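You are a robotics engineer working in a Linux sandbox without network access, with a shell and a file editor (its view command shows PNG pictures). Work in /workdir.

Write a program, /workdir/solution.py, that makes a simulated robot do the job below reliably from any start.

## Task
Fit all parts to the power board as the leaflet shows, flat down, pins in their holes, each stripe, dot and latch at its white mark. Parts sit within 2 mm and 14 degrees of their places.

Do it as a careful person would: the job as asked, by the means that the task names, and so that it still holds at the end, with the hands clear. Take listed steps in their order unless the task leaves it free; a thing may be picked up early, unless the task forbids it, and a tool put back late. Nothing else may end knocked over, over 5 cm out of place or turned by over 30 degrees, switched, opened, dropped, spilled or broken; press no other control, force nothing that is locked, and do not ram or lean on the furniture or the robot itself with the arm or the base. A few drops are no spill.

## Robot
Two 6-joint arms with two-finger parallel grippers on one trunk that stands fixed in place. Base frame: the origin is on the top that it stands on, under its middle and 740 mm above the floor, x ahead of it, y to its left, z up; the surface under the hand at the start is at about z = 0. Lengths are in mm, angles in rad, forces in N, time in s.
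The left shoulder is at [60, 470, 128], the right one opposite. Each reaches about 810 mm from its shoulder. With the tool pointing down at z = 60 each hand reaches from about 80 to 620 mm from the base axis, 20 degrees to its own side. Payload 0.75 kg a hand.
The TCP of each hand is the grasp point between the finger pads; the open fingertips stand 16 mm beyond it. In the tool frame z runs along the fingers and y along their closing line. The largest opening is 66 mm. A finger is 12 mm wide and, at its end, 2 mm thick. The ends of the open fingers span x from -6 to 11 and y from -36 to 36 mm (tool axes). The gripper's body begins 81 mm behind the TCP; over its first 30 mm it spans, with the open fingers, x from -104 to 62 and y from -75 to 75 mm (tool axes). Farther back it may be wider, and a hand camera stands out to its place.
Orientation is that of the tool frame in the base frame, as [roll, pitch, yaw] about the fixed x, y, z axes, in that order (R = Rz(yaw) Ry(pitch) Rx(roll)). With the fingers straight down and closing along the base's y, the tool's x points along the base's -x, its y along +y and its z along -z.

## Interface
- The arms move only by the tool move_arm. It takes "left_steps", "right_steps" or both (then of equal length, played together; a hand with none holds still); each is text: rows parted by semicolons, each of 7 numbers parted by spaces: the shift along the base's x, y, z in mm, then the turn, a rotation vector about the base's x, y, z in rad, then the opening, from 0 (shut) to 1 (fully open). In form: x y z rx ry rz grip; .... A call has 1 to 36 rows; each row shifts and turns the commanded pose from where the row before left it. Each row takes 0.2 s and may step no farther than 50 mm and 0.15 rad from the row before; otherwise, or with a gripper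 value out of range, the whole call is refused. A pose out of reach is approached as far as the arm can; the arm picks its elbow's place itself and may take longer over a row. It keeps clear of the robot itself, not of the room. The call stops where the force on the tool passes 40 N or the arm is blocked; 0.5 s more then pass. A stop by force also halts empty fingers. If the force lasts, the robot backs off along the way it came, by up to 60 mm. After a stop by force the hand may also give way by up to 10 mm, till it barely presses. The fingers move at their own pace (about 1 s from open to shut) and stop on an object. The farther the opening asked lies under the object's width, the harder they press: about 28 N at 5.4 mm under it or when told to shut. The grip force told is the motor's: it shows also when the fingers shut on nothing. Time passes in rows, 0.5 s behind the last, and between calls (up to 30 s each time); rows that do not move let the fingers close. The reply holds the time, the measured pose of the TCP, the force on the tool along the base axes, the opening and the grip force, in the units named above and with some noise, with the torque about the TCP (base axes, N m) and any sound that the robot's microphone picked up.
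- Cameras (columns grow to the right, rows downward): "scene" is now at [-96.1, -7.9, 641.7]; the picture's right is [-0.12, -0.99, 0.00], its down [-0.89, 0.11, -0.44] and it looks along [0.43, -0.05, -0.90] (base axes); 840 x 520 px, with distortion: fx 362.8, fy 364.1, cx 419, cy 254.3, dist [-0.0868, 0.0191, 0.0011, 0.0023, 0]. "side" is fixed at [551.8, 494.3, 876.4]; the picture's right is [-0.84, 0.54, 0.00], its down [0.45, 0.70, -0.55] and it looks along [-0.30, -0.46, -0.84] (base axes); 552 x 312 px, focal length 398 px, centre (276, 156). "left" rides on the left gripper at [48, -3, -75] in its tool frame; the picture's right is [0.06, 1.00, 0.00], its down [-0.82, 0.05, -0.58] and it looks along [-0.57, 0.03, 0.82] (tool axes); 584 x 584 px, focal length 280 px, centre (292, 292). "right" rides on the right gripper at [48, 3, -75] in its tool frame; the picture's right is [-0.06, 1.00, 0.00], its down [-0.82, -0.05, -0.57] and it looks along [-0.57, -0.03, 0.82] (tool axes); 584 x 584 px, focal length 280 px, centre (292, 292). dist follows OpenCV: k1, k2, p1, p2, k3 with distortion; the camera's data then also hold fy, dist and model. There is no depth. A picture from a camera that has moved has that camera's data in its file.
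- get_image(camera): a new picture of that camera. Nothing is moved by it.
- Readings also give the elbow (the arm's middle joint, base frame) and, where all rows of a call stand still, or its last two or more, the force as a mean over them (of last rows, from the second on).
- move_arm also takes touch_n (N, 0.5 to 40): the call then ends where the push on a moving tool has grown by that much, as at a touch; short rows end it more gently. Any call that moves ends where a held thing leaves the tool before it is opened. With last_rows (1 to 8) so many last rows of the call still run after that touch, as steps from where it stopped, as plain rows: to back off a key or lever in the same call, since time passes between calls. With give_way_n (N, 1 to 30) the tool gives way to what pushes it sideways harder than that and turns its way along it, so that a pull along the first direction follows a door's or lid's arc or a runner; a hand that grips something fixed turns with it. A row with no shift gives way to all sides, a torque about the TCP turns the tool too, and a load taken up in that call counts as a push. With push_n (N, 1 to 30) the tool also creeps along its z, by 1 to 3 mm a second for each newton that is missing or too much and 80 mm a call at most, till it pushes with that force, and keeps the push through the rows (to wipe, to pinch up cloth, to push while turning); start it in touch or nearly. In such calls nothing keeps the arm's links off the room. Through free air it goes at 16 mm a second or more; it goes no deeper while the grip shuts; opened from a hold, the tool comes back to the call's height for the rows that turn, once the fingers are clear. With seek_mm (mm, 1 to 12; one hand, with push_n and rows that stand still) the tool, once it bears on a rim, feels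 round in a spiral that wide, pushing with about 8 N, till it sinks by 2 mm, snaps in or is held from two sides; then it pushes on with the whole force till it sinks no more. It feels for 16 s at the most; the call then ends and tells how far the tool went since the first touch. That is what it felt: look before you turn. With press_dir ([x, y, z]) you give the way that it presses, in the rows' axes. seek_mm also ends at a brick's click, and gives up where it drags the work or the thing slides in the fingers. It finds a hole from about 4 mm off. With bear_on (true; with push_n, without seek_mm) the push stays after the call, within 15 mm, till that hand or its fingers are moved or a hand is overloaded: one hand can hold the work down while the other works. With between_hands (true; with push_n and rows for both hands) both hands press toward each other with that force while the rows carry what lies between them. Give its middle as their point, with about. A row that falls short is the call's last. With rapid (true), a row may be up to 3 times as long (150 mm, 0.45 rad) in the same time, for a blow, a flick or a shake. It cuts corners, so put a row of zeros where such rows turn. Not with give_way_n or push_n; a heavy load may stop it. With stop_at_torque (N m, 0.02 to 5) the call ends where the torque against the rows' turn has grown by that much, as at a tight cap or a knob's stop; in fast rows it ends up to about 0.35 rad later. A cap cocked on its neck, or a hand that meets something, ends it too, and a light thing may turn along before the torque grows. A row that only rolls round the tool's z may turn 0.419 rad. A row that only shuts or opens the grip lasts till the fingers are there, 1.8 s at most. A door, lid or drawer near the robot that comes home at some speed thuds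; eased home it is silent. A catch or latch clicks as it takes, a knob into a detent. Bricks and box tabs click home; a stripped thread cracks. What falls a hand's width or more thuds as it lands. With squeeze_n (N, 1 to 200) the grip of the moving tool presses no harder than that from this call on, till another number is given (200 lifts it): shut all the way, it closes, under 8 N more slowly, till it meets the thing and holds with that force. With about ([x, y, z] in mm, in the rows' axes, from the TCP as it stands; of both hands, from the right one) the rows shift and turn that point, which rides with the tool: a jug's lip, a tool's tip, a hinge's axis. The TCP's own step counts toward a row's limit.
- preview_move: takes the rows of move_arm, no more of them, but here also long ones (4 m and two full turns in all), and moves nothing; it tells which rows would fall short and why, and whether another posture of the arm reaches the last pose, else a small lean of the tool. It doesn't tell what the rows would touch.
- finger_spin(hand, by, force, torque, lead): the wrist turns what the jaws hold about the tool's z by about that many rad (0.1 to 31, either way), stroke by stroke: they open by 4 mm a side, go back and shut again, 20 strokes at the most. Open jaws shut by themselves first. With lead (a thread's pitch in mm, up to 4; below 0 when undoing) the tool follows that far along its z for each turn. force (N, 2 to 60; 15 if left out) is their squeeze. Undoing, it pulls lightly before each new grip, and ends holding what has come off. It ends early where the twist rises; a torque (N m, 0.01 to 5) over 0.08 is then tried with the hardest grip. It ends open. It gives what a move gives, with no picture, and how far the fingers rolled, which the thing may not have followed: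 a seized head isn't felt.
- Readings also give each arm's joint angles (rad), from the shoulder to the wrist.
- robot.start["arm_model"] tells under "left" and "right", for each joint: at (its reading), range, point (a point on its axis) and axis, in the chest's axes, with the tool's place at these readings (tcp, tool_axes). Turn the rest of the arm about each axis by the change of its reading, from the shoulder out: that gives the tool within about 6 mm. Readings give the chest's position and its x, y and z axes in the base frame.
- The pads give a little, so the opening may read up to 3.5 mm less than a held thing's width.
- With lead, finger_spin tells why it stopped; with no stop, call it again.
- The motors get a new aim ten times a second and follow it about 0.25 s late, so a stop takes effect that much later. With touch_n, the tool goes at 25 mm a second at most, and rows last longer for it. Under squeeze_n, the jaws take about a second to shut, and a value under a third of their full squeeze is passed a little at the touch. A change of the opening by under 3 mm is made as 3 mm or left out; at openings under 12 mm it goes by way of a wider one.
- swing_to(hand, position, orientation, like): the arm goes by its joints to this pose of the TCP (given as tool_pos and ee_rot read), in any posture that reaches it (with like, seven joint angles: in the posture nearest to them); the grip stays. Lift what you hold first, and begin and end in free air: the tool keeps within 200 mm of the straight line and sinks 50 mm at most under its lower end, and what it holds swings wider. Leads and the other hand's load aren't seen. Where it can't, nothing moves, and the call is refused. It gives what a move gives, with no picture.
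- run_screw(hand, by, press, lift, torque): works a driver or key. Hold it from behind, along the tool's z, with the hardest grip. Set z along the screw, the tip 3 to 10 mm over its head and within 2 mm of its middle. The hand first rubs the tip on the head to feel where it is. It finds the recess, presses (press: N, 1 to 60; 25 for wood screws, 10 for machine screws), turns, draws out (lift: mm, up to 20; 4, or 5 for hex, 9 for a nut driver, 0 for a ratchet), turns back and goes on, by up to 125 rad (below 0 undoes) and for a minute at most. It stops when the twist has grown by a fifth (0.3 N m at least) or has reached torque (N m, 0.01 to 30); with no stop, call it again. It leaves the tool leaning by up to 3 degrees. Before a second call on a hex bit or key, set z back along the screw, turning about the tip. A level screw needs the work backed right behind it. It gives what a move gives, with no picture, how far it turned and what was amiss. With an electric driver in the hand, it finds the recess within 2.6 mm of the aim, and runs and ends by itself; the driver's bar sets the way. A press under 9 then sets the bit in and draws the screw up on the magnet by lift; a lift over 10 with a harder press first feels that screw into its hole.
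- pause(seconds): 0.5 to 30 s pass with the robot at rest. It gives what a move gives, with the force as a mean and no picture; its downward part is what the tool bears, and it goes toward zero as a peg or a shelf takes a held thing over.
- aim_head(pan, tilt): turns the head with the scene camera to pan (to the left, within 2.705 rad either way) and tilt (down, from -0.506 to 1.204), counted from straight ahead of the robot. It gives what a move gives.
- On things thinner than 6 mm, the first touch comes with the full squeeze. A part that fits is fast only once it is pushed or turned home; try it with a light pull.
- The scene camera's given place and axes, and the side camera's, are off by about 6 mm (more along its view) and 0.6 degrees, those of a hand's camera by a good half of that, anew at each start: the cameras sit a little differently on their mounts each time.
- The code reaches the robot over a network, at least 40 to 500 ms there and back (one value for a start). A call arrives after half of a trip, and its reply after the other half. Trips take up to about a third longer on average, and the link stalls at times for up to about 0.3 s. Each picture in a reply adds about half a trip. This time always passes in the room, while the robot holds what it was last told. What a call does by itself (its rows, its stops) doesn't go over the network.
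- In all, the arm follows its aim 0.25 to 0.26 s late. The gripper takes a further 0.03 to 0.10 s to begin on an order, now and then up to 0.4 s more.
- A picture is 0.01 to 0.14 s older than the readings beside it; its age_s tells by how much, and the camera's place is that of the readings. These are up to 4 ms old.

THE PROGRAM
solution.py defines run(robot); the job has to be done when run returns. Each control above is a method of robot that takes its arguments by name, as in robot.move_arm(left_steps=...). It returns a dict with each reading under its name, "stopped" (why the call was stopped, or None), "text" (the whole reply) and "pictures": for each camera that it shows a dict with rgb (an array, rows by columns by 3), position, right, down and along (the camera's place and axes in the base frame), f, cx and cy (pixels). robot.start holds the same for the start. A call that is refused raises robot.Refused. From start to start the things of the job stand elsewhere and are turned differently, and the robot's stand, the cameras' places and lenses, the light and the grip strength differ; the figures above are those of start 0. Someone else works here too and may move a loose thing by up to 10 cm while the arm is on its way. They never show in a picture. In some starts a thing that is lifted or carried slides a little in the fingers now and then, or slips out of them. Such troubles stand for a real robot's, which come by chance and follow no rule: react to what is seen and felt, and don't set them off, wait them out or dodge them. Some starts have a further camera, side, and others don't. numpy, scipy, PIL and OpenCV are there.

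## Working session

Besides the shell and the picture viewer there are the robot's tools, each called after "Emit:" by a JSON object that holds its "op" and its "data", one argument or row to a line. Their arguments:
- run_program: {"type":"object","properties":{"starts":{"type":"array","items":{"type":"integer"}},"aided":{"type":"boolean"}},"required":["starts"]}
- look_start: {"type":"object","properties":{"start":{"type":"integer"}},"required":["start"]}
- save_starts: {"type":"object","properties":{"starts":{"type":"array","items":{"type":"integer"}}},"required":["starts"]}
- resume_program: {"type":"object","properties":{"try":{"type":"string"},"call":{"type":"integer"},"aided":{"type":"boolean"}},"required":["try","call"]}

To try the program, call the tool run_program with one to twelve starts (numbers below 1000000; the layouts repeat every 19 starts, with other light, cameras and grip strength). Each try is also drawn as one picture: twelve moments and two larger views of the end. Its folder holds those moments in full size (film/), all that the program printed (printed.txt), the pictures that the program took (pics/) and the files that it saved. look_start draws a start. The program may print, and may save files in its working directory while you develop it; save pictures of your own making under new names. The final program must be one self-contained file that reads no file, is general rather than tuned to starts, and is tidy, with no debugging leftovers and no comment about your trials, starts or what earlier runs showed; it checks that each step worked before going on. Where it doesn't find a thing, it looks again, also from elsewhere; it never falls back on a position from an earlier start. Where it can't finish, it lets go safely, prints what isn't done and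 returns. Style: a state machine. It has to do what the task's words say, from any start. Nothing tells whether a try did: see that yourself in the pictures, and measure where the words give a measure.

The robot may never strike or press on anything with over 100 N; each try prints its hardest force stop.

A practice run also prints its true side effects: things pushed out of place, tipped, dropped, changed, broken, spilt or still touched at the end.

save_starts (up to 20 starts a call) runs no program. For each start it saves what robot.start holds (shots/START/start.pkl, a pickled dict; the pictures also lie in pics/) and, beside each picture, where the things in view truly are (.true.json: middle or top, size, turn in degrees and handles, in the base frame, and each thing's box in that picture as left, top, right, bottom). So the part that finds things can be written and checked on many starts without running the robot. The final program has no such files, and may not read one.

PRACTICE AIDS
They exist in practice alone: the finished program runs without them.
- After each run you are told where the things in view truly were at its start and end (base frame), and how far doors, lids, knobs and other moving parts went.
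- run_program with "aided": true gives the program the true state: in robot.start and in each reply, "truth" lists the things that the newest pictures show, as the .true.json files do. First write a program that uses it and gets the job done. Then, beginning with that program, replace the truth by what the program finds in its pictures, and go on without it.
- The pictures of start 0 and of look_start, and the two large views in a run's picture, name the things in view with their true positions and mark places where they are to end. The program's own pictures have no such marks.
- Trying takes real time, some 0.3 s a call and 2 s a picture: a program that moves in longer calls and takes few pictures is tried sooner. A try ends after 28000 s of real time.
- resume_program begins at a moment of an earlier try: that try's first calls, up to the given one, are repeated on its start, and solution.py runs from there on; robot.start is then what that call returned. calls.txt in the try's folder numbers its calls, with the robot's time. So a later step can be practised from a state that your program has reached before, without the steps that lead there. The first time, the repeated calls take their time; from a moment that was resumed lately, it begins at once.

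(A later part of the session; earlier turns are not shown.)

```bash
cd /workdir; cat src/30_parts.py src/35_colours.py
```

```text
# ---------------------------------------------------------------- the parts' shapes

PIN_LENGTH = 4.0


@dataclass
class Solid:
    """A convex solid between two rings of corners, with the colours of its sides and ends."""
    low: np.ndarray
    high: np.ndarray
    sides: list
    ends: tuple
    smooth: bool = False

    def faces(self):
        """Corners, outward normal and colour of each side, then of the two ends."""
        middle = (self.low + self.high).mean(0) / 2
        rings = [np.array([self.low[k - 1], self.low[k], self.high[k], self.high[k - 1]])
                 for k in range(len(self.low))] + [self.low, self.high]
        for ring, colour in zip(rings, [*self.sides, *self.ends]):
            normal = unit(np.cross(ring[1] - ring[0], ring[2] - ring[1]))
            yield ring, normal * np.sign(normal @ (ring[0] - middle)), colour


def prism(outline, low, high, colour, axis=2, ends=None, smooth=False):
    rings = [np.insert(np.array(outline, float), axis, level, axis=1) for level in (low, high)]
    sides = [colour] * len(outline) if isinstance(colour, str) else colour
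    return Solid(*rings, sides, ends or (sides[0], sides[0]), smooth)


def box(x0, x1, y0, y1, z0, z1, colour):
    return prism(corners_of(x0, y0, x1, y1), z0, z1, colour)


def drum(centre, radius, low, high, colour, axis=2, ends=None, count=24):
    angles = (np.arange(count) + 0.5) * 2 * np.pi / count
    outline = np.add(centre, radius * (1 + 3 / count ** 2) * np.c_[np.cos(angles), np.sin(angles)])
    return prism(outline, low, high, colour, axis, ends, smooth=True)


class Blocker:
    """Tells where rays meet a set of solids."""

    def __init__(self, solids):
        faces = [list(solid.faces()) for solid in solids]
        self.normals = np.array([n for group in faces for _, n, _ in group], np.float32)
        self.levels = np.array([n @ ring[0] for group in faces for ring, n, _ in group], np.float32)
        self.firsts = np.cumsum([0] + [len(group) for group in faces[:-1]])

    def entries(self, origins, directions):
        """How far along each ray it enters a solid first; infinite where it meets none."""
        room = self.levels - origins.astype(np.float32) @ self.normals.T
        rate = directions.astype(np.float32) @ self.normals.T + np.float32(1e-9)
        reach = room / rate
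        enter = np.maximum.reduceat(np.where(rate < 0, reach, 0), self.firsts, axis=1).clip(0)
        leave = np.minimum.reduceat(np.where(rate > 0, reach, np.inf), self.firsts, axis=1)
        return np.where(enter < leave, enter, np.inf).min(1)

    def inside(self, points, skin=0.0):
        """For each point and solid, whether the point lies in the solid."""
        return np.maximum.reduceat(points @ self.normals.T - self.levels, self.firsts, axis=1) < skin


def spread_directions(count):
    k = np.arange(count) + 0.5
    z, angle = 1 - 2 * k / count, k * 2.399963
    return np.c_[np.sqrt(1 - z * z) * np.cos(angle), np.sqrt(1 - z * z) * np.sin(angle), z]


def even_pick(weights, count):
    total = np.cumsum(weights)
    return np.searchsorted(total, (np.arange(count) * 0.618034 + 0.3) % 1 * total[-1])


class Shape:
    """A kind of part, with its pins down from z = 0, as samples of its faces, edges and pins."""
    DIRECTIONS = spread_directions(150)

    def __init__(self, kind, solids, half, is_round=False, two_way=False, mark=(0, 0, 0, 0),
                 sides=(EX, -EX, EY, -EY), poor=1.7):
        self.kind, self.round, self.two_way, self.mark = kind, is_round, two_way, mark
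        self.sides, self.poor = sides, poor  # that it lies well on; the quality under which a fit is doubted
        self.low, self.high = np.array(half[0], float), np.array(half[1], float)
        self.middle, self.size = (self.low + self.high) / 2, self.high - self.low
        self.radius = norm(self.size) / 2 + 1
        self.stands = np.ptp(PINS[kind], axis=0).min() >= 10  # on its own pins
        self.blocker = Blocker(solids)
        self.pins = np.array([(x, y, z) for x, y in PINS[kind] for z in (-1.0, -1.8, -2.6, -3.2)])
        tips = [(x, y, -PIN_LENGTH) for x, y in PINS[kind]]
        self.hull = np.vstack([ring for solid in solids for ring in (solid.low, solid.high)] + [tips])
        self.hull = self.hull[ConvexHull(self.hull).vertices]
        self.bulk = Blocker(solids + [box(x - 0.6, x + 0.6, y - 0.6, y + 0.6, -PIN_LENGTH, 0, 'metal')
                                      for x, y in PINS[kind]])
        self.sample_faces(solids, max(1.0, self.radius / 16))
        self.sample_edges(solids, max(1.0, self.radius / 16))
        self.few = even_pick(self.areas, 200)
        self.sketches = [np.array(column) for column in zip(*map(self.sketch, self.DIRECTIONS))]

    def sample_faces(self, solids, pitch):
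        samples = []
        for ring, normal, colour in (face for solid in solids for face in solid.faces()):
            u = unit(ring[1] - ring[0])
            axes = np.array([u, np.cross(normal, u)])
            flat = ((ring - ring[0]) @ axes.T).astype(np.float32)
            low, span = flat.min(0), np.ptp(flat, axis=0)
            if span.min() < 0.3:
                continue
            counts = np.maximum(1, np.round(span / pitch)).astype(int)
            for cell in np.ndindex(*counts):
                at = low + (np.array(cell) + 0.5) * span / counts
                if len(ring) == 4 or cv2.pointPolygonTest(flat, tuple(at), False) > 0:
                    samples.append((ring[0] + at @ axes, normal, np.prod(span / counts), colour))
        dots, normals, areas, colours = (np.array(column) for column in zip(*samples))
        free = ~self.blocker.inside(dots + 0.05 * normals).any(1)
        self.dots, self.normals, self.areas = dots[free], normals[free], areas[free]
        self.areas *= np.where(colours[free] == 'white', self.stress(self.dots), 1)
        self.colours, self.paint = np.unique(colours[free], return_inverse=True)

    def sample_edges(self, solids, pitch):
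        samples = []
        for number, solid in enumerate(solids):
            faces, count = list(solid.faces()), len(solid.low)
            thin = norm(solid.high[0] - solid.low[0]) < 0.3
            for k in range(count):
                lines = [(solid.high[k - 1], solid.high[k], faces[k], faces[-1], False)]
                if not thin:
                    after = faces[(k + 1) % count]
                    lines += [(solid.low[k - 1], solid.low[k], faces[k], faces[-2], False),
                              (solid.low[k], solid.high[k], faces[k], after,
                               solid.smooth and faces[k][2] == after[2])]
                for a, b, one, other, soft in lines:
                    steps = max(1, round(norm(b - a) / pitch))
                    samples += [(a + (b - a) * (t + 0.5) / steps, (b - a) / steps, one[1], other[1], soft,
                                 one[2] != other[2] or thin, number) for t in range(steps)]
        *columns, owner = (np.array(column) for column in zip(*samples))
        colours = np.array([solid.sides[0] for solid in solids])
        met = self.blocker.inside(columns[0], 0.02) & (owner[:, None] != np.arange(len(solids)))
        seam = (met & (colours[owner, None] == colours)).any(1) & ~columns[5]
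        self.edges, self.along, self.one, self.other, self.soft, self.painted = (c[~seam] for c in columns)

    def stress(self, points):
        """A weight that favours the small mark which tells the part's way round."""
        return 1 + 2.0 * (np.linalg.norm(points - self.mark[:3], axis=1) < self.mark[3])

    def seen(self, points, normals, eye):
        """How squarely each point faces the eye; 0 where it is hidden."""
        toward = eye - points
        toward /= np.linalg.norm(toward, axis=1, keepdims=True)
        facing = (toward * normals).sum(1).clip(0)
        front = facing > 0
        facing[front] *= np.isinf(self.blocker.entries(points[front] + 0.15 * normals[front], toward[front]))
        return facing

    def lines(self, eye):
        """The edge and pin samples that show from the eye: places, directions, weights, which are pins."""
        toward = eye - self.edges
        toward /= np.linalg.norm(toward, axis=1, keepdims=True)
        a, b = (toward * self.one).sum(1) > 0, (toward * self.other).sum(1) > 0
        index = np.flatnonzero((a != b) | (a & ~self.soft))
        lifted = self.edges + 0.12 * (a[:, None] * self.one + b[:, None] * self.other) + 0.2 * toward
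        index = index[np.isinf(self.blocker.entries(lifted[index], toward[index]))]
        pins = self.pins[np.isinf(self.blocker.entries(self.pins, eye - self.pins))]
        weight = np.r_[(np.where((a != b) | self.painted, 1, 0.4) * self.stress(self.edges))[index],
                       np.full(len(pins), 3.0)]
        return (np.vstack([self.edges[index], pins]), np.vstack([self.along[index], np.tile(EZ, (len(pins), 1))]),
                weight, np.arange(len(weight)) >= len(index))

    def sketch(self, direction):
        """A few samples that stand for the part's look from a direction."""
        normals, eye = self.normals[self.few], 1e4 * direction
        free = (self.seen(self.dots[self.few], normals, eye) > 0) | (normals @ direction <= 0)
        points, along, weight, _ = self.lines(eye)
        weight = weight * np.linalg.norm(np.cross(along, direction), axis=1)
        some = even_pick(weight, 80)
        return (free, points[some].T.astype(np.float32), along[some].T.astype(np.float32),
                weight.sum() / len(some))

    def look_alikes(self):
        """Turns about its middle that leave its outline much the same."""
        if self.round:
            turns = [rx(flip) @ rz(spin) for flip in (0, np.pi) for spin in np.arange(12) * np.pi / 6]
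        else:
            turns = [R for R in np.round(Rotation.create_group('O').as_matrix())
                     if np.abs(np.abs(R) @ self.size / self.size - 1).max() < 0.45]
        return [pose(R, self.middle - R @ self.middle) for R in turns]


def connector(kind, length, colour):
    x = length / 2
    solids = [box(0.05 - x, x - 0.05, -4.95, 4.95, 0.5, 13.9, colour), box(-2.9, 2.9, 4.95, 7, 7.3, 13.5, colour),
              box(1.25 - x, x - 1.25, -3.75, 3.75, 13.9, 14, 'dark ' + colour)]
    return Shape(kind, solids, ((-x, -5, 0), (x, 5, 14)), mark=(0, 7, 10.4, 3.6), sides=[-EY])


def capacitor(kind, radius, height, colour, stripe):
    sleeve = [stripe if abs(k - 12) <= 2 else colour for k in range(24)]
    body = drum((0, 0), radius - 0.2, 0.6, height - 0.6, sleeve, ends=('black', colour))
    rim = body.high[9:15, :2]
    solids = [body, drum((0, 0), 0.72 * radius, height - 0.15, height, 'metal'),
              prism([*rim, 0.74 * rim[-1], 0.74 * rim[0]], height - 0.6, height - 0.5, stripe)]
    return Shape(kind, solids, ((-radius, -radius, 0), (radius, radius, height)), is_round=True)


def transformer(kind, size, colour):
    x, y, z = size[0] / 2, size[1] / 2, size[2]
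    half = [(0.65 * x, 4.8), (0.65 * x, z - 1.8), (0.65 * x - 1.4, z - 0.4)]
    dot = (-0.33 * x, -0.445 * y)
    solids = [box(-0.84 * x, 0.84 * x, 0.1 - y, y - 0.1, 0, 3.2, 'black'),
              prism(half + [(-a, b) for a, b in half[::-1]], 2.6 - y, y - 2.6, colour, axis=1),
              box(0.1 - x, x - 0.1, -0.41 * y, 0.41 * y, 3.2, 0.83 * z, 'ferrite'),
              box(-x, x, -0.29 * y, 0.29 * y, 3.2, 0.83 * z + 0.1, colour),
              drum(dot, 1.95, z - 0.3, z - 0.2, 'white', count=10)]
    solids += [box(-0.84 * x, 0.84 * x, level - 0.85, level + 0.85, 3.2, 0.67 * z, 'black')
               for level in (0.95 - y, y - 0.95)]
    return Shape(kind, solids, ((-x, -y, 0), (x, y, z)), mark=(*dot, z, 2.3), sides=[EY, -EY])


@functools.cache
def shapes():
    choke = [box(-10.9, 10.9, -8.4, 8.4, 0, 3.4, 'black'), box(-10.9, 10.9, -1.9, 1.9, 19.4, 21.6, 'ferrite')]
    choke += [box(x - 0.55, x + 0.55, -8.2, 8.2, 3.4, 20, 'black') for x in (-8.5, 0, 8.5)]
    choke += [box(x - 0.9, x + 0.9, -1.9, 1.9, 3.4, 19.4, 'ferrite') for x in (-10, 10)]
    choke += [drum((0, 12), 7.35, x, x + 7.4, 'copper', axis=0, count=12) for x in (-7.95, 0.55)]
    sink = [box(-17, 17, -3.5, -0.2, 0, 32.3, 'aluminium'), box(-7.7, 7.7, -8.3, -3.5, 3.3, 24, 'black'),
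            drum((0, 19), 2.8, -8.3, -9.6, 'metal', axis=1, count=10)]
    sink += [box(x - 0.8, x + 0.8, -0.2, 8.6, 0, 32.3, 'aluminium') for x in np.linspace(-16.2, 16.2, 7)]
    relay = [box(-9.3, 9.3, -7.8, 7.8, 0.2, 15.8, 'blue'), box(-9.1, -5.8, -6.3, 6.3, 15.8, 15.9, 'white')]
    kinds = [
        connector('mains connector', 16, 'cream'),
        connector('output connector', 26, 'green'),
        connector('backlight connector', 20, 'red'),
        Shape('drum choke', [drum((0, 0), 6.1, 0.3, 16, 'black')], ((-6.5, -6.5, 0), (6.5, 6.5, 16)),
              is_round=True, two_way=True),
        Shape('relay', relay, ((-9.5, -8, 0), (9.5, 8, 16))),
        Shape('line choke', choke, ((-11, -8.5, 0), (11, 8.5, 22)), two_way=True, sides=[EY, -EY]),
        Shape('film capacitor', [box(-12.9, 12.9, -5.4, 5.4, 0.2, 19.9, 'yellow')],
              ((-13, -5.5, 0), (13, 5.5, 20)), two_way=True, sides=[EY, -EY]),
        transformer('large transformer', (32, 30, 26), 'amber'),
        transformer('small transformer', (20, 20, 18), 'teal'),
        capacitor('small capacitor', 6.5, 22, 'leaf', 'gold'),
        capacitor('bulk capacitor', 12.5, 35.5, 'brown', 'grey'),
        Shape('heat sink', sink, ((-17, -3.5, 0), (17, 8.5, 32.3)), sides=[EY], poor=1.1),
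    ]
    return {shape.kind: shape for shape in kinds}


# ---------------------------------------------------------------- colours

BOARD_BROWN = np.array([165.0, 122.0, 68.0])
# A surface's usual RGB in a picture balanced on the board's brown.
PALETTE = {
    'cream': (192, 173, 144), 'dark cream': (70, 62, 50), 'green': (42, 100, 47), 'dark green': (8, 30, 7),
    'red': (150, 42, 29), 'dark red': (50, 6, 2), 'black': (30, 26, 23), 'ferrite': (42, 37, 33),
    'blue': (31, 63, 118), 'white': (206, 190, 170), 'yellow': (182, 139, 15), 'amber': (165, 119, 17),
    'copper': (80, 26, 4), 'teal': (41, 99, 88), 'leaf': (30, 64, 34), 'gold': (135, 108, 46),
    'brown': (60, 35, 24), 'grey': (150, 135, 120), 'metal': (150, 138, 126), 'aluminium': (140, 128, 119),
    'table': (71, 94, 72), 'mat': (74, 93, 117), 'foam': (170, 113, 108), 'paper': (190, 174, 150),
    'board': (165, 122, 68), 'cloth': (180, 92, 40),
}
MIRRORS = ('metal', 'aluminium')
TONE_BINS, TONE_STEP, TONE_LOW = (20, 56, 56), np.array([0.16, 0.06, 0.06]), np.array([2.7, -1.5, -2.0])


def tones(rgb):
    """Logarithms of the brightness, of red over green and of blue over green."""
    logs = np.log(np.asarray(rgb, np.float32) + 12)
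    return np.stack([logs.mean(-1), logs[..., 0] - logs[..., 1], logs[..., 2] - logs[..., 1]], -1)


def tone_bins(rgb):
    cells = np.clip(((tones(rgb) - TONE_LOW) / TONE_STEP).astype(int), 0, np.array(TONE_BINS) - 1)
    return np.ravel_multi_index(np.moveaxis(cells, -1, 0), TONE_BINS)


def tone_shares(rgb, blur=(0.7, 0.6, 0.6)):
    counts = np.bincount(tone_bins(rgb).ravel(), minlength=np.prod(TONE_BINS)).astype(np.float32)
    return gaussian_filter(counts.reshape(TONE_BINS), blur).ravel() / max(1, counts.sum())


@functools.cache
def likelihood(colour):
    """How often a surface shows each tone, under shade, gloss, noise and an unsure balance."""
    rng, count = np.random.default_rng(0), 60000
    dark, tint = (0.55, 0.065) if colour in MIRRORS else (0.33, 0.04)
    light = np.exp(rng.normal(0, 0.2, (count, 1)) + dark * (0.7 - rng.exponential(1, (count, 1))))
    light[:count // 4] *= 2 if colour in MIRRORS else 1
    shade = light * np.exp(rng.normal(0, tint, (count, 3))) * PALETTE[colour]
    gloss = light * rng.lognormal(2.9, 0.95, (count, 1)) * [1.08, 1, 0.9]
    shown = (shade ** 2.2 + gloss ** 2.2) ** (1 / 2.2) + rng.normal(0, 2, (count, 3))
    return tone_shares(np.clip(shown, 0, 255 * np.exp(rng.normal(0, 0.1, (count, 1)))))


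@functools.cache
def backdrop():
    """How often each tone shows on anything else."""
    return sum(share * likelihood(colour) for colour, share in
               dict(table=0.27, mat=0.27, foam=0.27, paper=0.1, black=0.09).items())
```

```bash
cd /workdir; cat src/40_vision.py src/20_board.py
```

```text
# ---------------------------------------------------------------- finding a part's pose

FINGER_X, FINGER_TIP = 2.5, 16.0
EDGE_WORTH = 5.0  # of a millimetre of edge, against a square millimetre of colour


def finger(sign, opening, length=72.0):
    """The wedge of a finger in the tool frame."""
    rings = []
    for back in (0.0, length):
        half, inner, outer = 5.5 + 0.33 * back, opening / 2 + 0.07 * back, opening / 2 + 2 + 0.28 * back
        rings.append(np.array([(x, sign * y, FINGER_TIP - back) for x, y in
                               corners_of(FINGER_X - half, inner, FINGER_X + half, outer)]))
    return Solid(*rings, ['black'] * 4, ('black', 'black'))


def finger_mask(view, margin):
    """The pixels that the view's own hand may cover."""
    mask = np.zeros(view.rgb.shape[:2], np.uint8)
    if view.tool is not None:
        for sign in (-1, 1):
            wedge = finger(sign, view.opening)
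            root = wedge.high * [0.9, 1, 1] + [0, 0, -10]
            for corners in ((wedge.low, wedge.high), (wedge.high, root)):
                pixels = view.project(carry(view.tool, np.vstack(corners))).clip(-3000, 3000)
                cv2.fillConvexPoly(mask, cv2.convexHull(pixels.round().astype(np.int32)), 1)
        mask[int(0.93 * len(mask)):] = 1
    return cv2.dilate(mask, np.ones((2 * margin + 1,) * 2, np.uint8)) > 0


def head_on(facing):
    """A face's weight; at a flat angle it mirrors its surroundings and tells little."""
    return facing * (2 * facing).clip(0, 1)


class Patch:
    """The piece of a view round a part, and the odds of each of the part's colours in it."""

    def __init__(self, view, shape, centre, slack, floor=-10.0, held=False):
        self.view, self.shape, self.eye, self.floor = view, shape, view.pose[:3, 3], floor
        self.scale = view.f / ((centre - self.eye) @ view.pose[:3, 2])
        middle, inner = view.project(centre), (shape.radius + slack) * self.scale
        half = int(inner + 12 * self.scale)
        self.corner = np.round(middle).astype(int) - half
        pixels = (self.corner + np.mgrid[:2 * half + 1, :2 * half + 1][::-1].transpose(1, 2, 0)).astype(np.float32)
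        rgb = cv2.remap(view.rgb, pixels, None, cv2.INTER_NEAREST, borderMode=cv2.BORDER_REPLICATE) * view.gain
        covered = cv2.remap(finger_mask(view, 3).astype(np.uint8), pixels, None, cv2.INTER_NEAREST) > 0
        self.valid = (view.holds(pixels) & (~covered | held)).astype(np.float32)
        self.fingers = Blocker([finger(s, view.opening + 0.5) for s in (-1, 1)]) if held else None
        self.image = cv2.GaussianBlur(np.sqrt(rgb + 10).astype(np.float32), (0, 0), 0.6)
        rgb = cv2.GaussianBlur(rgb.astype(np.float32), (0, 0), 0.5)
        around = rgb[(np.linalg.norm(pixels - middle, axis=2) > inner) & (self.valid > 0)]
        other = (0.5 * tone_shares(around) + 0.3 * tone_shares(around[:, None] * [[0.8], [0.62], [0.45]])
                 + 0.2 * backdrop() + 4e-6)
        bins = tone_bins(rgb)
        self.odds = np.array([np.log((likelihood(colour)[bins] + 2e-6) / other[bins]).clip(-3, 3)
                              for colour in shape.colours], np.float32)
        self.any = self.odds.max(0) * self.valid
        self.odds = (0.7 * self.odds + 0.3 * self.any) * self.valid

    def pixels(self, points):
        return self.view.project(points) - self.corner

    def read(self, image, pixels):
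        return cv2.remap(image, np.atleast_3d(pixels).astype(np.float32), None, cv2.INTER_LINEAR)

    def clear(self, points):
        """Which points are in the picture and not behind the fingers that hold the part."""
        clear = self.read(self.valid, self.pixels(points)[None])[0] > 0.99
        if self.fingers:
            local, eye = carry(inv(self.view.tool), points), carry(inv(self.view.tool), self.eye)
            clear &= np.isinf(self.fingers.entries(local + 0.01 * (eye - local), eye - local))
        return clear

    def strokes(self):
        """How near each pixel is to an edge, for eight directions of the edge."""
        dx, dy = (cv2.Sobel(self.image, -1, k, 1 - k, ksize=1) for k in (1, 0))
        angles = np.arange(8) * np.pi / 8
        maps = np.array([np.linalg.norm(math.cos(a) * dy - math.sin(a) * dx, axis=2) for a in angles])
        maps = (maps - 0.7 * np.roll(maps, 4, 0)).clip(0, 1)
        kernel = np.ones((3, 3), np.uint8)
        return np.array([cv2.GaussianBlur(cv2.dilate(m, kernel), (0, 0), 0.5 * self.scale) - 0.3
                         for m in maps]) * self.valid

    def rough_scores(self, turns, middles):
        """How well the part's colours and edges fit, for many poses at once."""
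        shape, camera = self.shape, self.view.pose
        toward = np.einsum('nji,nj->ni', turns, self.eye - middles)
        toward /= np.linalg.norm(toward, axis=1, keepdims=True)
        free, edges, along, share = (s[np.argmax(toward @ shape.DIRECTIONS.T, axis=1)] for s in shape.sketches)
        R = (camera[:3, :3].T @ turns).astype(np.float32)
        origin = ((middles - turns @ shape.middle - self.eye) @ camera[:3, :3])[:, :, None].astype(np.float32)

        def cells(local):
            return (np.clip(local[:, k] / local[:, 2] * self.view.f + float(self.view.centre[k] - self.corner[k] + 0.5),
                            0, len(self.valid) - 1).astype(np.int32) for k in (0, 1))

        x, y = cells(R @ shape.dots[shape.few].T.astype(np.float32) + origin)
        shown = free * head_on(toward @ shape.normals[shape.few].T) * (shape.areas.sum() / len(shape.few))
        colours = (self.odds[shape.paint[shape.few], y, x] * shown).sum(1)
        local, along = R @ edges + origin, R @ along
        x, y = cells(local)
        along = along[:, :2] * local[:, 2:] - local[:, :2] * along[:, 2:]
        way = (np.arctan2(along[:, 1], along[:, 0]) * (8 / np.pi) + 16.5).astype(np.int32) % 8
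        return colours + EDGE_WORTH * share * self.strokes[way, y, x].sum(1)

    def features(self, T, reach):
        """The edges and pins that show at the pose T, and how strong such a line is across each."""
        points, along, weight, is_pin = self.shape.lines(carry(inv(T), self.eye))
        points = carry(T, points)
        pixels = self.pixels(points)
        along = self.pixels(points + along @ T[:3, :3].T) - pixels
        length = np.linalg.norm(along, axis=1) + 1e-6
        across = along[:, ::-1] * [1, -1] / length[:, None]
        weight = weight * np.maximum(length / self.scale, 0.5 * is_pin) * self.clear(points)
        weight[is_pin & (points[:, 2] < self.floor + 0.5)] = 0
        beside = max(2, round(2.4 * self.scale))
        steps = 0.5 * np.arange(-reach - beside, reach + beside + 1)
        profile = self.read(self.image, pixels[:, None] + steps[:, None] * across[:, None])
        count = 2 * reach + 1

        def shifted(by):
            return profile[:, beside + by:beside + by + count]

        edge = np.linalg.norm(shifted(2) - shifted(-2), axis=2)
        ridge = np.sqrt(((shifted(0) - shifted(beside)) * (shifted(0) - shifted(-beside))).sum(2).clip(0))
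        return points, across, weight, is_pin, np.where(is_pin[:, None], ridge, edge)

    def score(self, T):
        """How well colours, edges and pins fit at the pose T, and the area (mm2) that shows."""
        shape = self.shape
        dots = carry(T, shape.dots)
        shown = head_on(shape.seen(shape.dots, shape.normals, carry(inv(T), self.eye)))
        shown *= shape.areas * self.clear(dots)
        pixels = self.pixels(dots)[None]
        odds = np.array([self.read(odds, pixels)[0] for odds in self.odds])[shape.paint, np.arange(len(dots))]
        _, _, weight, is_pin, strength = self.features(T, 1)
        lines = np.minimum(strength.max(1) / np.where(is_pin, 1.2, 1.0), 1) - 0.4
        return shown @ odds + EDGE_WORTH * weight @ (lines * np.where(is_pin, 1.5, 1)), shown.sum()


def snap(patches, T, doubt=(5, 5, 5, 0.5, 0.5, 0.5), axes=np.eye(3), reaches=(2.0, 1.2, 0.8, 0.6)):
    """Pulls the pose T onto the edges and pins in the patches; the doubt is along and about these axes."""
    shape, x = patches[0].shape, np.zeros(6)
    start, back = T @ pose(p=shape.middle), pose(p=-shape.middle)
    stiff = np.kron(np.eye(2), T[:3, :3].T @ axes) / doubt
    stiff = stiff @ stiff.T
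    for reach in reaches:
        A, b, w = [], [], []
        for patch in patches:
            steps = max(3, round(2 * reach * patch.scale))
            points, across, weight, _, strength = patch.features(T, steps)
            offsets = np.arange(-steps, steps + 1)
            peaks = (strength[:, 1:-1] >= strength[:, :-2]) & (strength[:, 1:-1] > strength[:, 2:])
            merit = peaks * np.sqrt(strength[:, 1:-1]) * np.exp(-0.7 * (offsets[1:-1] / steps) ** 2)
            best, rows = merit.argmax(1) + 1, np.arange(len(points))
            before, top, after = (strength[rows, best + k] for k in (-1, 0, 1))
            found = offsets[best] + 0.5 * (before - after) / np.minimum(before - 2 * top + after, -1e-6)
            here, pixels = start @ small(x), patch.pixels(points)
            shifts = [np.broadcast_to(axis, points.shape) for axis in here[:3, :3].T]
            shifts += [np.cross(axis, points - here[:3, 3]) for axis in here[:3, :3].T]
            A.append(np.array([((patch.pixels(points + 1e-3 * s) - pixels) * across).sum(1) for s in shifts]).T
                     * 1e3 / patch.scale)
            b.append(0.5 * found.clip(-steps, steps) / patch.scale)
            w.append(weight * peaks.any(1) * np.minimum(top, 1.5) ** 2)
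        A, b, w = np.vstack(A), np.concatenate(b), np.concatenate(w)
        step = np.zeros(6)
        for width in (1.0, 0.6, 0.35, 0.25):
            trust = w / (1 + ((A @ step - b) / (width * reach)) ** 2) ** 2
            step = np.linalg.solve(A.T * trust @ A + stiff, A.T * trust @ b - stiff @ x)
        x += step
        T = start @ small(x) @ back
    return T


@dataclass
class Fit:
    pose: np.ndarray
    score: float
    quality: float  # the score for each mm2 that shows
    lead: float = 0.0  # over the best pose that is turned otherwise


def judge(patches, T):
    score, area = np.sum([patch.score(T) for patch in patches], axis=0)
    return Fit(T, score, score / max(area, 30))


def follow(views, shape, T, doubt, axes=np.eye(3), floor=-10.0, held=False):
    """The fit of a part that is still close to the pose T."""
    patches = [Patch(view, shape, carry(T, shape.middle), 4, floor, held) for view in views]
    return judge(patches, snap(patches, T, doubt, axes))


def climb(patches, turns, middles, rounds, rng, tries=16):
    """Lets each of these poses wander to where the colours fit better."""
    rows = np.arange(len(turns))
    for shift, angle in rounds:
        spins = rng.normal(0, angle, (len(rows), tries, 3))
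        shifts = rng.normal(0, shift, (len(rows), tries, 3))
        spins[:, :tries // 4 + 1], shifts[:, -tries // 4:], shifts[:, 0] = 0, 0, 0
        new_turns = Rotation.from_rotvec(spins.reshape(-1, 3)).as_matrix() @ np.repeat(turns, tries, 0)
        new_middles = (middles[:, None] + shifts).reshape(-1, 3)
        scores = sum(p.rough_scores(new_turns, new_middles) for p in patches)
        best = rows * tries + scores.reshape(-1, tries).argmax(1)
        turns, middles, scores = new_turns[best], new_middles[best], scores[best]
    order = np.argsort(-scores)
    return turns[order], middles[order]


def turned_by(shape, A, B, spin=True):
    """The angle between two poses of a part, leaving out what makes no difference to it."""
    if shape.round and not spin:
        return math.acos(np.clip(A[:3, 2] @ B[:3, 2], -1, 1))
    return min(norm(turn_vector(A[:3, :3].T @ B[:3, :3] @ rz(a))) for a in (0, np.pi)[:1 + shape.two_way])


def middle_in(patches, centre, slack):
    """The point near centre round which the part's colours gather in all patches."""
    steps = np.arange(-slack, slack + 0.1, 1.5)
    points = centre + np.transpose(grid(steps, steps, np.arange(-6, 6.1, 1.5)))
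    votes = sum(p.read(cv2.GaussianBlur(p.any.clip(-1), (0, 0), 0.35 * p.shape.radius * p.scale),
                       p.pixels(points).reshape(len(steps), -1, 2)) for p in patches)
    return points[votes.argmax()]


def distinct(shape, turns, middles, keep):
    """The first of these poses that differ, as many as keep."""
    poses = []
    for R, middle in zip(turns, middles):
        T = pose(R, middle - R @ shape.middle)
        if len(poses) < keep and all(turned_by(shape, T, other) > 0.35 or
                                     norm(middle - carry(other, shape.middle)) > 3.5 for other in poses):
            poses.append(T)
    return np.array(poses)


@functools.cache
def trial_turns(count):
    """Turns at random, and many with a face about level, as things come to rest."""
    rng = np.random.default_rng(0)
    level = Rotation.from_euler('z', rng.uniform(0, 7, (count, 1))) * Rotation.create_group('O')[np.arange(count) % 24]
    return np.r_[level.as_matrix(), Rotation.random(count, rng).as_matrix()]


def locate(views, shape, centre, slack, floor, rng, guesses=(), held=False):
    """The pose of a part that lies within slack of centre, turned in any way."""
    centre = middle_in([Patch(view, shape, centre, slack, held=held) for view in views], centre, slack)
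    patches = [Patch(view, shape, centre, 4, floor, held) for view in views]
    size = max(1.0, shape.radius / 15)

    def split(poses):
        return poses[:, :3, :3], poses[:, :3, :3] @ shape.middle + poses[:, :3, 3]

    turns = trial_turns(int(800 * size ** 3))
    middles = centre + rng.normal(0, 4 * size - 3.3, (len(turns), 3))
    order = np.argsort(-sum(p.rough_scores(turns, middles) for p in patches))[:int(70 * size ** 2)]
    found = climb(patches, turns[order], middles[order], [(1.5 * size, 0.15), (1.5, 0.12), (1, 0.1)], rng)
    starts, fits = distinct(shape, *found, 14), []
    guessed = [judge(patches, snap(patches, T)) for T in guesses]
    for _ in range(4):
        found = climb(patches, *split(starts), [(1.2 * size, 0.12), (size, 0.08), (0.7, 0.06), (0.4, 0.04)], rng)
        news = [judge(patches, snap(patches, T)) for T in distinct(shape, *found, 4)]
        better = not fits or max(fit.score for fit in news) > 1.01 * fits[0].score
        fits, guessed = sorted(fits + news + guessed, key=lambda fit: -fit.score), []
        if not better:
            break
        starts = np.array([fits[0].pose @ alike for alike in shape.look_alikes] * 2)
    fits += [judge(patches, fits[0].pose @ alike) for alike in shape.look_alikes]
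    best = judge(patches, snap(patches, max(fits, key=lambda fit: fit.score).pose))
    rivals = [fit.score for fit in fits if turned_by(shape, fit.pose, best.pose, spin=False) > 0.6]
    best.lead = (best.score - max(rivals, default=0)) / len(views)
    return best


# ---------------------------------------------------------------- the board

BOARD_Z = 24.0
BOARD_HALF = np.array([120.0, 75.0])


@dataclass(frozen=True)
class Place:
    """A footprint: the part's kind, its middle on the board and its turn in degrees."""
    label: str
    kind: str
    at: tuple
    angle: float = 0.0

    @property
    def pose(self):
        return pose(rz(math.radians(self.angle)), (*self.at, 0))


PLACES = [
    Place('CN1', 'mains connector', (-100, -52)),
    Place('CN2', 'output connector', (103, 32), -90),
    Place('CN3', 'backlight connector', (103, -32), -90),
    Place('L2', 'drum choke', (26, -50)),
    Place('K1', 'relay', (-60, 6)),
    Place('L1', 'line choke', (-99, 40)),
    Place('CX1', 'film capacitor', (-99, -8)),
    Place('CX2', 'film capacitor', (-60, 52)),
    Place('T1', 'large transformer', (26, -2)),
    Place('T2', 'small transformer', (-58, -46)),
    Place('C2', 'small capacitor', (69, 51)),
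    Place('C3', 'small capacitor', (69, 17)),
    Place('C4', 'small capacitor', (69, -17), 180),
    Place('C5', 'small capacitor', (69, -51), 180),
    Place('C1', 'bulk capacitor', (-16, 40), 90),
    Place('D1', 'heat sink', (28, 52)),
    Place('Q1', 'heat sink', (-16, -16)),
]


def row_of(count, pitch, y=0.0):
    return [((k - (count - 1) / 2) * pitch, y) for k in range(count)]


PINS = {
    'mains connector': row_of(2, 8),
    'output connector': row_of(4, 6),
    'backlight connector': row_of(3, 6),
    'drum choke': row_of(2, 6),
    'relay': [(-3, 5), (7, 5), (-7, 0), (7, -5)],
    'line choke': row_of(2, 13, 5) + row_of(2, 13, -5),
    'film capacitor': row_of(2, 22.5),
    'large transformer': row_of(4, 5, 12) + row_of(2, 20, -12),
    'small transformer': row_of(3, 5, 7) + row_of(2, 10, -7),
    'small capacitor': row_of(2, 5),
    'bulk capacitor': row_of(2, 10),
    'heat sink': row_of(2, 26, 1) + row_of(3, 5.45, -6),
}
FRAMES = {
    'mains connector': (18, 12), 'output connector': (28, 12), 'backlight connector': (22, 12),
    'relay': (21, 18), 'line choke': (24, 19), 'film capacitor': (28, 13),
    'large transformer': (34, 32), 'small transformer': (22, 22), 'heat sink': (36, 20),
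}
RINGS = {'drum choke': 8.5, 'small capacitor': 8.5, 'bulk capacitor': 14.5}
TABS = {'mains connector': (-3, 6, 3, 9.5), 'output connector': (-3, 6, 3, 9.5),
        'backlight connector': (-3, 6, 3, 9.5), 'relay': (-13.5, -6, -10.5, 6)}
DOTS = {'large transformer': (-8, -18.2), 'small transformer': (-5, -13.2)}


def corners_of(x0, y0, x1, y1):
    return [(x0, y0), (x1, y0), (x1, y1), (x0, y1)]


class Print:
    """The white print of the board, drawn from its list of places, and its match to pictures."""
    HALF = BOARD_HALF + 12

    def __init__(self):
        step = 0.1
        sheet = np.full([2 * round(h / step) + 1 for h in self.HALF[::-1]], 200, np.uint8)
        keys = []

        def fill(T, outline, value):
            points = (carry(T, np.c_[outline, np.zeros(len(outline))])[:, :2] + self.HALF) / step
            cv2.fillPoly(sheet, [np.round(points * 16).astype(np.int32)], value, cv2.LINE_8, 4)

        def disc(centre, radius, start=0.0, end=2 * np.pi):
            angles = np.linspace(start, end, 60)
            return np.add(centre, radius * np.c_[np.cos(angles), np.sin(angles)])

        fill(pose(), corners_of(*-BOARD_HALF, *BOARD_HALF), 50)
        for place in PLACES:
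            T, kind, spots = place.pose, place.kind, list(PINS[place.kind])
            if kind in FRAMES:
                half = np.array(FRAMES[kind]) / 2
                fill(T, corners_of(*(-half - 0.3), *(half + 0.3)), 250)
                fill(T, corners_of(*(-half + 0.4), *(half - 0.4)), 50)
                spots += corners_of(*-half, *half)
            else:
                fill(T, disc((0, 0), RINGS[kind] + 0.3), 250)
                fill(T, disc((0, 0), RINGS[kind] - 0.4), 50)
                if kind != 'drum choke':
                    fill(T, disc((0, 0), RINGS[kind], np.pi / 2, 1.5 * np.pi), 250)
                    spots += [(0, RINGS[kind]), (0, -RINGS[kind])]
            if kind in TABS:
                fill(T, corners_of(*TABS[kind]), 250)
            if kind in DOTS:
                fill(T, disc(DOTS[kind], 1.6), 250)
            for pin in PINS[kind]:
                fill(T, disc(pin, 1.8), 200)
                fill(T, disc(pin, 0.9), 15)
            keys += list(carry(T, np.c_[spots, np.zeros(len(spots))]))
        self.keys = np.array(keys)
        self.middles = np.array([place.pose[:3, 3] for place in PLACES])
        sheet = sheet.astype(np.float32)
        self.sheets = {n * step: cv2.GaussianBlur(sheet, (0, 0), 2.5 + 0.35 * n)[::n, ::n].copy()
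                       for n in (5, 10, 30)}

    @staticmethod
    def whiteness(rgb):
        """0 on the board's brown, 1 on all that is white, grey or blue."""
        rgb = cv2.GaussianBlur(rgb.astype(np.float32), (0, 0), 0.6) + 6
        return np.clip((rgb[..., 2] / rgb[..., 0] - 0.4) / 0.4, 0, 1)

    def search(self, view, guess, reach, angles, scales=(1.0,)):
        """The best fit of the whole print near a guess: its score, pose and apparent scale."""
        step, best = 3.0, (-1.0, guess, 1.0)
        sheet, image = self.sheets[step], self.whiteness(view.rgb)
        for angle, scale in itertools.product(angles, scales):
            plane = guess @ pose(rz(angle))
            flat, valid = view.flatten(image, plane, (self.HALF + reach) * scale, step * scale / 2)
            flat[~valid] = 0.5
            scores = cv2.matchTemplate(cv2.pyrDown(flat), sheet, cv2.TM_CCOEFF_NORMED)
            _, score, _, at = cv2.minMaxLoc(scores)
            if score > best[0]:
                shift = (np.array(at) * step - reach) * scale
                best = (score, plane @ pose(p=(*shift, 0)), scale)
        return best

    def marks(self, view, board, coarse, reach):
        """Points of the print and the pixels where they show, sought within reach of their guess."""
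        step, radius, keys = (1.0, 17, self.middles) if coarse else (0.5, 9, self.keys)
        blue = view.rgb[..., 2].astype(np.float32)
        if coarse:
            blue = cv2.GaussianBlur(blue, (0, 0), 0.8)
        slack = math.ceil(reach / step)
        flat, valid = view.flatten(blue, board, self.HALF + slack * step, step)
        points, found = [], []
        for key in keys:
            x, y = np.round((key[:2] + self.HALF) / step).astype(int) - radius
            side = 2 * radius + 1
            window = np.s_[y:y + side + 2 * slack, x:x + side + 2 * slack]
            if not valid[y + slack:y + slack + side, x + slack:x + slack + side].all():
                continue
            scores = cv2.matchTemplate(flat[window], self.sheets[step][y:y + side, x:x + side],
                                       cv2.TM_CCOEFF_NORMED)
            _, score, _, (i, j) = cv2.minMaxLoc(scores)
            if score < (0.5 if coarse else 0.75) or not (0 < i < 2 * slack and 0 < j < 2 * slack):
                continue
            peak = [0.5 * (a - c) / min(a - 2 * b + c, -1e-6)
                    for a, b, c in (scores[j, i - 1:i + 2], scores[j - 1:j + 2, i])]
            points.append(key)
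            found.append(key + [*((np.array([i, j]) + peak - slack) * step), 0])
        if not points:
            return np.zeros((0, 3)), np.zeros((0, 2))
        return np.array(points), view.project(carry(board, found))

    def register(self, view, board, doubt):
        """Moves the view's camera, within its doubt (mm, rad), so that the print fits the picture.

        Gives the points of the print that fit and their pixels."""
        prior = view.pose
        stages = [(True, 9), (True, 4)] * (doubt[0] > 4) + [(False, 3)] + [(False, 1.5)]
        x = np.zeros(6)
        for coarse, reach in stages:
            points, pixels = self.marks(view, board, coarse, reach)
            if len(points) < 4:
                view.pose = prior
                return points[:0], pixels[:0]
            world, noise = carry(board, points), 1.5 if coarse else 0.3

            def misses(x):
                return view.project(world, prior @ small(x)) - pixels

            x = least_squares(lambda x: np.r_[misses(x).ravel() / noise, x / np.repeat(doubt, 3)], x,
                              loss='soft_l1', x_scale=np.repeat([1, 0.005], 3), ftol=1e-4).x
            view.pose = prior @ small(x)
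        good = np.linalg.norm(misses(x), axis=1) < 1.0
        return points[good], pixels[good]

    def track(self, view, board, near, reach):
        """The board's pose, slid so that its print fits the view near this point, and how many marks fit."""
        points, pixels = self.marks(view, board, False, reach)
        if len(points) < 3:
            return board, 0
        points = carry(board, points)
        misses, levers = (view.ground(pixels, BOARD_Z) - points)[:, :2], np.cross(EZ, points - near)[:, :2]
        A = np.concatenate([np.broadcast_to(np.eye(2), (len(points), 2, 2)), levers[..., None]], 2)
        weights, x = 1 / (0.2 ** 2 + (0.004 * lengths(levers)) ** 2), np.r_[np.median(misses, axis=0), 0]
        for width in (1.5, 0.8, 0.5, 0.4):
            trust = weights / (1 + (lengths(A @ x - misses) / width) ** 2) ** 2
            x = np.linalg.solve(np.einsum('n,nki,nkj->ij', trust, A, A) + np.diag([1, 1, 1e4]),
                                np.einsum('n,nki,nk->i', trust, A, misses))
        slide = pose(rz(x[2]), near + (*x[:2], 0)) @ pose(p=-near)
        return slide @ board, int((lengths(A @ x - misses) < 0.6).sum())
```

```bash
cd /workdir; cat dev/harness.py dev/go.sh dev/rv.py dev/build.py; cat dev/data.py
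```

```text
import pickle, time, os, glob, traceback
np.set_printoptions(precision=1,suppress=True,linewidth=190)
class Spy:
    def __init__(s,robot): s.r=robot; s.start=robot.start; s.Refused=robot.Refused; s.n=0; s.t=robot.start['time_s']
    def __getattr__(s,name):
        def f(**k):
            s.n+=1; out=getattr(s.r,name)(**k); s.t=out.get('time_s',s.t)
            if out.get('stopped') or 'out of reach' in out.get('text',''): note('STOP',out['text'][:400])
            return out
        return f
SPY=None; OUT=None; REC=None; T0=time.time(); STOP_AFTER=int(os.environ.get('STOP_AFTER',99))
def dump(job):
    ix=lambda L,x: None if x not in L else L.index(x)
    return dict(arms=[{k:v for k,v in a.__dict__.items() if k not in('robot','reply')} for a in job.arms],slits=[(b.pose,b.half) for b in job.room.slits],failures=job.room.failures,station=job.room.station,board=job.room.board,
        parts=[dict(p.__dict__,shape=p.shape.kind,place=ix(PLACES,p.place)) for p in job.room.parts],arm=ix(job.arms,job.arm),place=ix(PLACES,job.place),part=ix(job.room.parts,job.part),
        hold=job.hold,step=job.step and dict(job.step.__dict__,arm=job.arms.index(job.step.arm)),extra=getattr(job,'dump_extra',lambda:None)())
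def load(job,d):
    at=lambda L,i: None if i is None else L[i]
    for a,v in zip(job.arms,d['arms']): a.__dict__.update(v)
    job.room=Room(d['station'],d['board']); job.room.parts=[Part(**dict(p,shape=shapes()[p['shape']],place=at(PLACES,p['place']))) for p in d['parts']]
    job.room.slits=[Block(*b) for b in d['slits']]; job.room.failures=d['failures']
    job.arm,job.place,job.part,job.hold=at(job.arms,d['arm']),at(PLACES,d['place']),at(job.room.parts,d['part']),d['hold']
    job.step=d['step'] and Step(**dict(d['step'],arm=job.arms[d['step']['arm']]))
def note(*a,view=None,arm=None,fit=None,state=None,job=None):
    if SPY is None: return
    if view is not None: pickle.dump(('view',SPY.n,arm,{k:v for k,v in view.__dict__.items() if k!='rgb'}),REC)
    if fit is not None: pickle.dump(('fit',SPY.n,a[0],fit),REC)
    if state is not None:
        a=('==',state.__name__,job.place.label if job.place else '','t=%.0f cpu=%.0f real=%.0f'%(SPY.t,time.process_time(),time.time()-T0))
        if job.room and job.room.parts: pickle.dump(('state',SPY.n,SPY.t,state.__name__,dump(job)),REC)
        if state.__name__=='choose' and sum(bool(p.place) for p in job.room.parts)>=LIMIT: raise SystemExit
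        if time.time()-T0>REAL or os.path.exists('/workdir/STOP'): raise SystemExit
    if a: print(SPY.n,*[np.array(x) if isinstance(x,list) and x and isinstance(x[0],float) else x for x in a],file=OUT,flush=True)
    REC.flush()
def records(run):
    f=open(f'/workdir/runs/{run}/rec.pkl','rb')
    while True:
        try: yield pickle.load(f)
        except EOFError: return
def run(robot):
    global SPY,OUT,REC
    SPY=Spy(robot); OUT=open('out.txt','w'); REC=open('rec.pkl','wb'); job=Job(SPY)
    if robot.start['time_s']>0:
        r=[r for r in records(RESUME[0]) if r[0]=='state' and r[1]==RESUME[1]][-1]; load(job,r[4]); SPY.n=r[1]; job.prepare=getattr(job,r[3])
    try: job.run()
    except SystemExit: pass
    except Exception: note('CRASH',traceback.format_exc()); print(traceback.format_exc()[-600:])
    print('fitted',sum(bool(p.place) for p in job.room.parts),'setbacks',sum(job.setbacks.values()),'cpu %.0f'%time.process_time())
#!/bin/bash
# go.sh LIMIT REAL [RUN CALL]
cd /workdir/dev; rm -f /workdir/STOP; (cat harness.py; echo "LIMIT=$1; REAL=$2; RESUME=('$3',${4:-0})") > /workdir/tmp/h.py; python3 build.py /workdir/tmp/h.py
"""Helpers to look at a run: views by call number, overlays of fits."""
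from data import *
def records(run):
    f=open(f'/workdir/runs/{run}/rec.pkl','rb')
    while True:
        try: yield pickle.load(f)
        except Exception: return
def loadrun(run):
    R=list(records(run)); files=sorted([f for f in glob.glob(f'/workdir/runs/{run}/pics/*.png') if f.endswith(('left.png','right.png'))],key=lambda f:int(os.path.basename(f).split('_')[0]))
    files=[f for f in files if int(os.path.basename(f).split('_')[0])>0]
    vs=[r for r in R if r[0]=='view']; files=files[len(files)-len(vs):] if len(files)>len(vs) else files
    V={}
    for r,f in zip(vs,files):
        v=Lazy(); v.__dict__.update(r[3]); v.file=f; v.name=r[2]; v.n=r[1]; V[r[1]]=v
    return R,V
class Lazy(View):
    def __init__(s): pass
    def rgb(s): return np.ascontiguousarray(cv2.imread(s.file)[:,:,::-1])
def full(v,scale=1):
    im=np.ascontiguousarray(cv2.resize(v.rgb[::-1,::-1,::-1],None,fx=scale,fy=scale,interpolation=cv2.INTER_AREA if scale<1 else cv2.INTER_CUBIC)); cv2.putText(im,str(v.n),(3,14),0,.5,(0,255,255)); return im
def state_at(R,n):
    return [r for r in R if r[0]=='state' and r[1]<=n][-1]
if __name__=='__main__':
    # rv.py RUN full n n n | rv.py RUN fit n n n (all views of the fit)
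    R,V=loadrun(sys.argv[1]); mode=sys.argv[2]; ns=[int(x) for x in sys.argv[3:]]; ims=[]
    if mode in('full','half'):
        ims=[full(V[max(k for k in V if k<=n)],1 if mode=='full' else .6) for n in ns]; cols=3 if mode=='full' else 4
    else:
        for r in R:
            if r[0]=='fit' and r[1] in ns:
                kind,T,k=r[3]
                for v in [V[n] for n in sorted(V) if n<=r[1]][-k:]:
                    ims+=[overlay(v,shapes()[kind],T,230,shapes()[kind].radius+9,text=f'{v.n} {r[2][:14]}',lines=l) for l in ((0,1) if mode=='fit' else (1,))]
        cols=6
    mont(ims,'/workdir/tmp/a.png',min(cols,len(ims)),False)
import glob,sys,re
def core(debug=True):
    s=''.join(open(f).read() for f in sorted(glob.glob('/workdir/src/[0-9]*.py')))
    if not debug: s=''.join(l for l in s.splitlines(True) if not l.rstrip().endswith('#D'))
    return s
if __name__=='__main__':
    s=core()
    open('/workdir/dev/core.py','w').write(s)
    if len(sys.argv)>1:
        s=core(False) if sys.argv[1]=='final' else s+'\n\n'+open(sys.argv[1]).read()
        open('/workdir/solution.py','w').write(s)
    compile(s,'s','exec'); print(len(s.splitlines()),'lines')
from core import *
import pickle,time,json,glob,os,sys
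sys.path.insert(0,'/workdir/tmp'); from mont import mont
np.set_printoptions(precision=2,suppress=True,linewidth=190)
class Fake:
    def __init__(s,st): s.start=st
def load007(s):
    f=f'/workdir/tmp/cal007_{s}.pkl'
    st=pickle.load(open(f'/workdir/shots/{s}/start.pkl','rb')); arms={h:Arm(Fake(st),h) for h in SIDES}
    L=pickle.load(open(f'/workdir/runs/007_start{s}/log.pkl','rb'))
    D=pickle.load(open('/workdir/tmp/reg.pkl','rb')); V=D['007',s]+D.get(('004',s),[])
    board=V[0]['B']; Bt=board.copy()
    S=[(arms[d['h']],inverse(SIDES[d['h']],d['told']@inv(camera_mount(SIDES[d['h']]))),inv(d['B'])@d['cam']) for d in V]
    board,m=calibrate(list(arms.values()),S,board)
    views=[]
    for i,e in enumerate(L):
        if e[0]!='pic': continue
        v=View(e[2]); v.tag=e[4]; v.name=e[1]; v.i=i; v.truth=e[5]
        if e[1] in SIDES:
            a=arms[e[1]]; v.q=inverse(a.side,v.told@inv(camera_mount(a.side))); v.tool=a.tool_at(v.q); v.pose=v.tool@a.mount; v.opening=e[3][e[1]+'_opening']
        views.append(v)
    return arms,board,board@inv(Bt),views
def gains(views,board):
    rng=np.random.default_rng(0); brown=carry(board,np.c_[rng.uniform(-115,115,300),rng.uniform(-70,70,300),np.zeros(300)])
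    for h in SIDES:
        A=[]
        for v in views:
            if v.tag=='calib' and v.name==h:
                u=v.project(brown); ok=v.holds(u)&(u[:,1]<240); A.append(v.rgb[u[ok,1].round().astype(int),u[ok,0].round().astype(int)])
        g=BOARD_BROWN/np.median(np.vstack(A),0)
        for v in views:
            if v.name==h: v.gain=g
def groups007(s):
    arms,board,W,views=load007(s); gains(views,board); G={}
    for v in views:
        if isinstance(v.tag,tuple): G.setdefault((v.tag[0],tuple(v.tag[1])),[]).append(v)
    return [(n.replace(' 2','').replace('bulk','bulk capacitor'),carry(W,p),V) for (n,p),V in G.items()]
def overlay(v,shape,T,size=200,half=None,text='',lines=True):
    c=carry(T,shape.middle); u=v.project(c); sc=v.f/((c-v.pose[:3,3])@v.pose[:3,2]); half=half or shape.radius+5
    k=size/(2*half*sc); M=np.array([[-k,0,size/2+k*u[0]],[0,-k,size/2+k*u[1]]])
    im=cv2.warpAffine(v.rgb[:,:,::-1],M,(size,size),flags=cv2.INTER_CUBIC); im=(255*np.clip(im*v.gain[::-1]/255.,0,1)**0.7).astype(np.uint8)
    f=lambda p: np.round((v.project(carry(T,p))@M[:,:2].T+M[:,2])*16).astype(int)
    if lines:
        pts,_,w,pin=shape.lines(carry(inv(T),v.pose[:3,3]))
        for p,i in zip(f(pts),pin): cv2.circle(im,tuple(p),10,(0,0,255) if i else (255,0,255),-1,cv2.LINE_AA,4)
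    cv2.putText(im,text,(2,11),0,.38,(0,255,255))
    return im
def mkview(d):
    v=View.__new__(View); v.__dict__.update(d); return v
def loadlog(run):
    D=pickle.load(open(f'/workdir/runs/{run}/log.pkl','rb')); V=[]
    for t,n,d in D['views']:
        v=mkview(d); v.tag=t; v.name=n; V.append(v)
    D['views']=V; return D
RUNS={1:'011_start1',**{s:f'012_start{s}' for s in (3,4,5,6,8,11,12)}}
for d in glob.glob('/workdir/runs/013_start*/log.pkl'): RUNS[int(d.split('start')[1].split('/')[0])]=d.split('/')[-2]
def truth(s,board):
    th={}
    for f in glob.glob(f'/workdir/shots/{s}/pics/*.true.json'):
        for t in json.load(open(f))['things']: th[(t['name'],tuple(t['centre']))]=t
    b=[t for t in th.values() if t['name']=='power board'][0]; W=board@inv(pose(rz(np.radians(b['yaw'])),(*b['centre'][:2],24)))
    return [(t['name'],carry(W,t['centre']),t['tilt']) for t in th.values() if t['name']!='power board']
def loadroom(s):
    D=loadlog(RUNS[s]); V=[v for v in D['views'] if v.name!='scene']
    for h in SIDES:
        g=balance([v for v in V if v.name==h and v.tag=='calib'],D['board'])
        for v in V:
            if v.name==h: v.gain=g
    f=f'/workdir/tmp/st{s}.pkl'
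    if not os.path.exists(f): pickle.dump(find_station(V,1.0,np.radians(np.arange(-2,2.1,.25)))[0],open(f,'wb'))
    st=pickle.load(open(f'/workdir/shots/{s}/start.pkl','rb')); arms=[Arm(Fake(st),h) for h in SIDES]
    for a,e in zip(arms,D['errors']): a.errors=e; a.q=a.PARK.copy()
    return Room(pickle.load(open(f,'rb')),D['board']),V,arms
```

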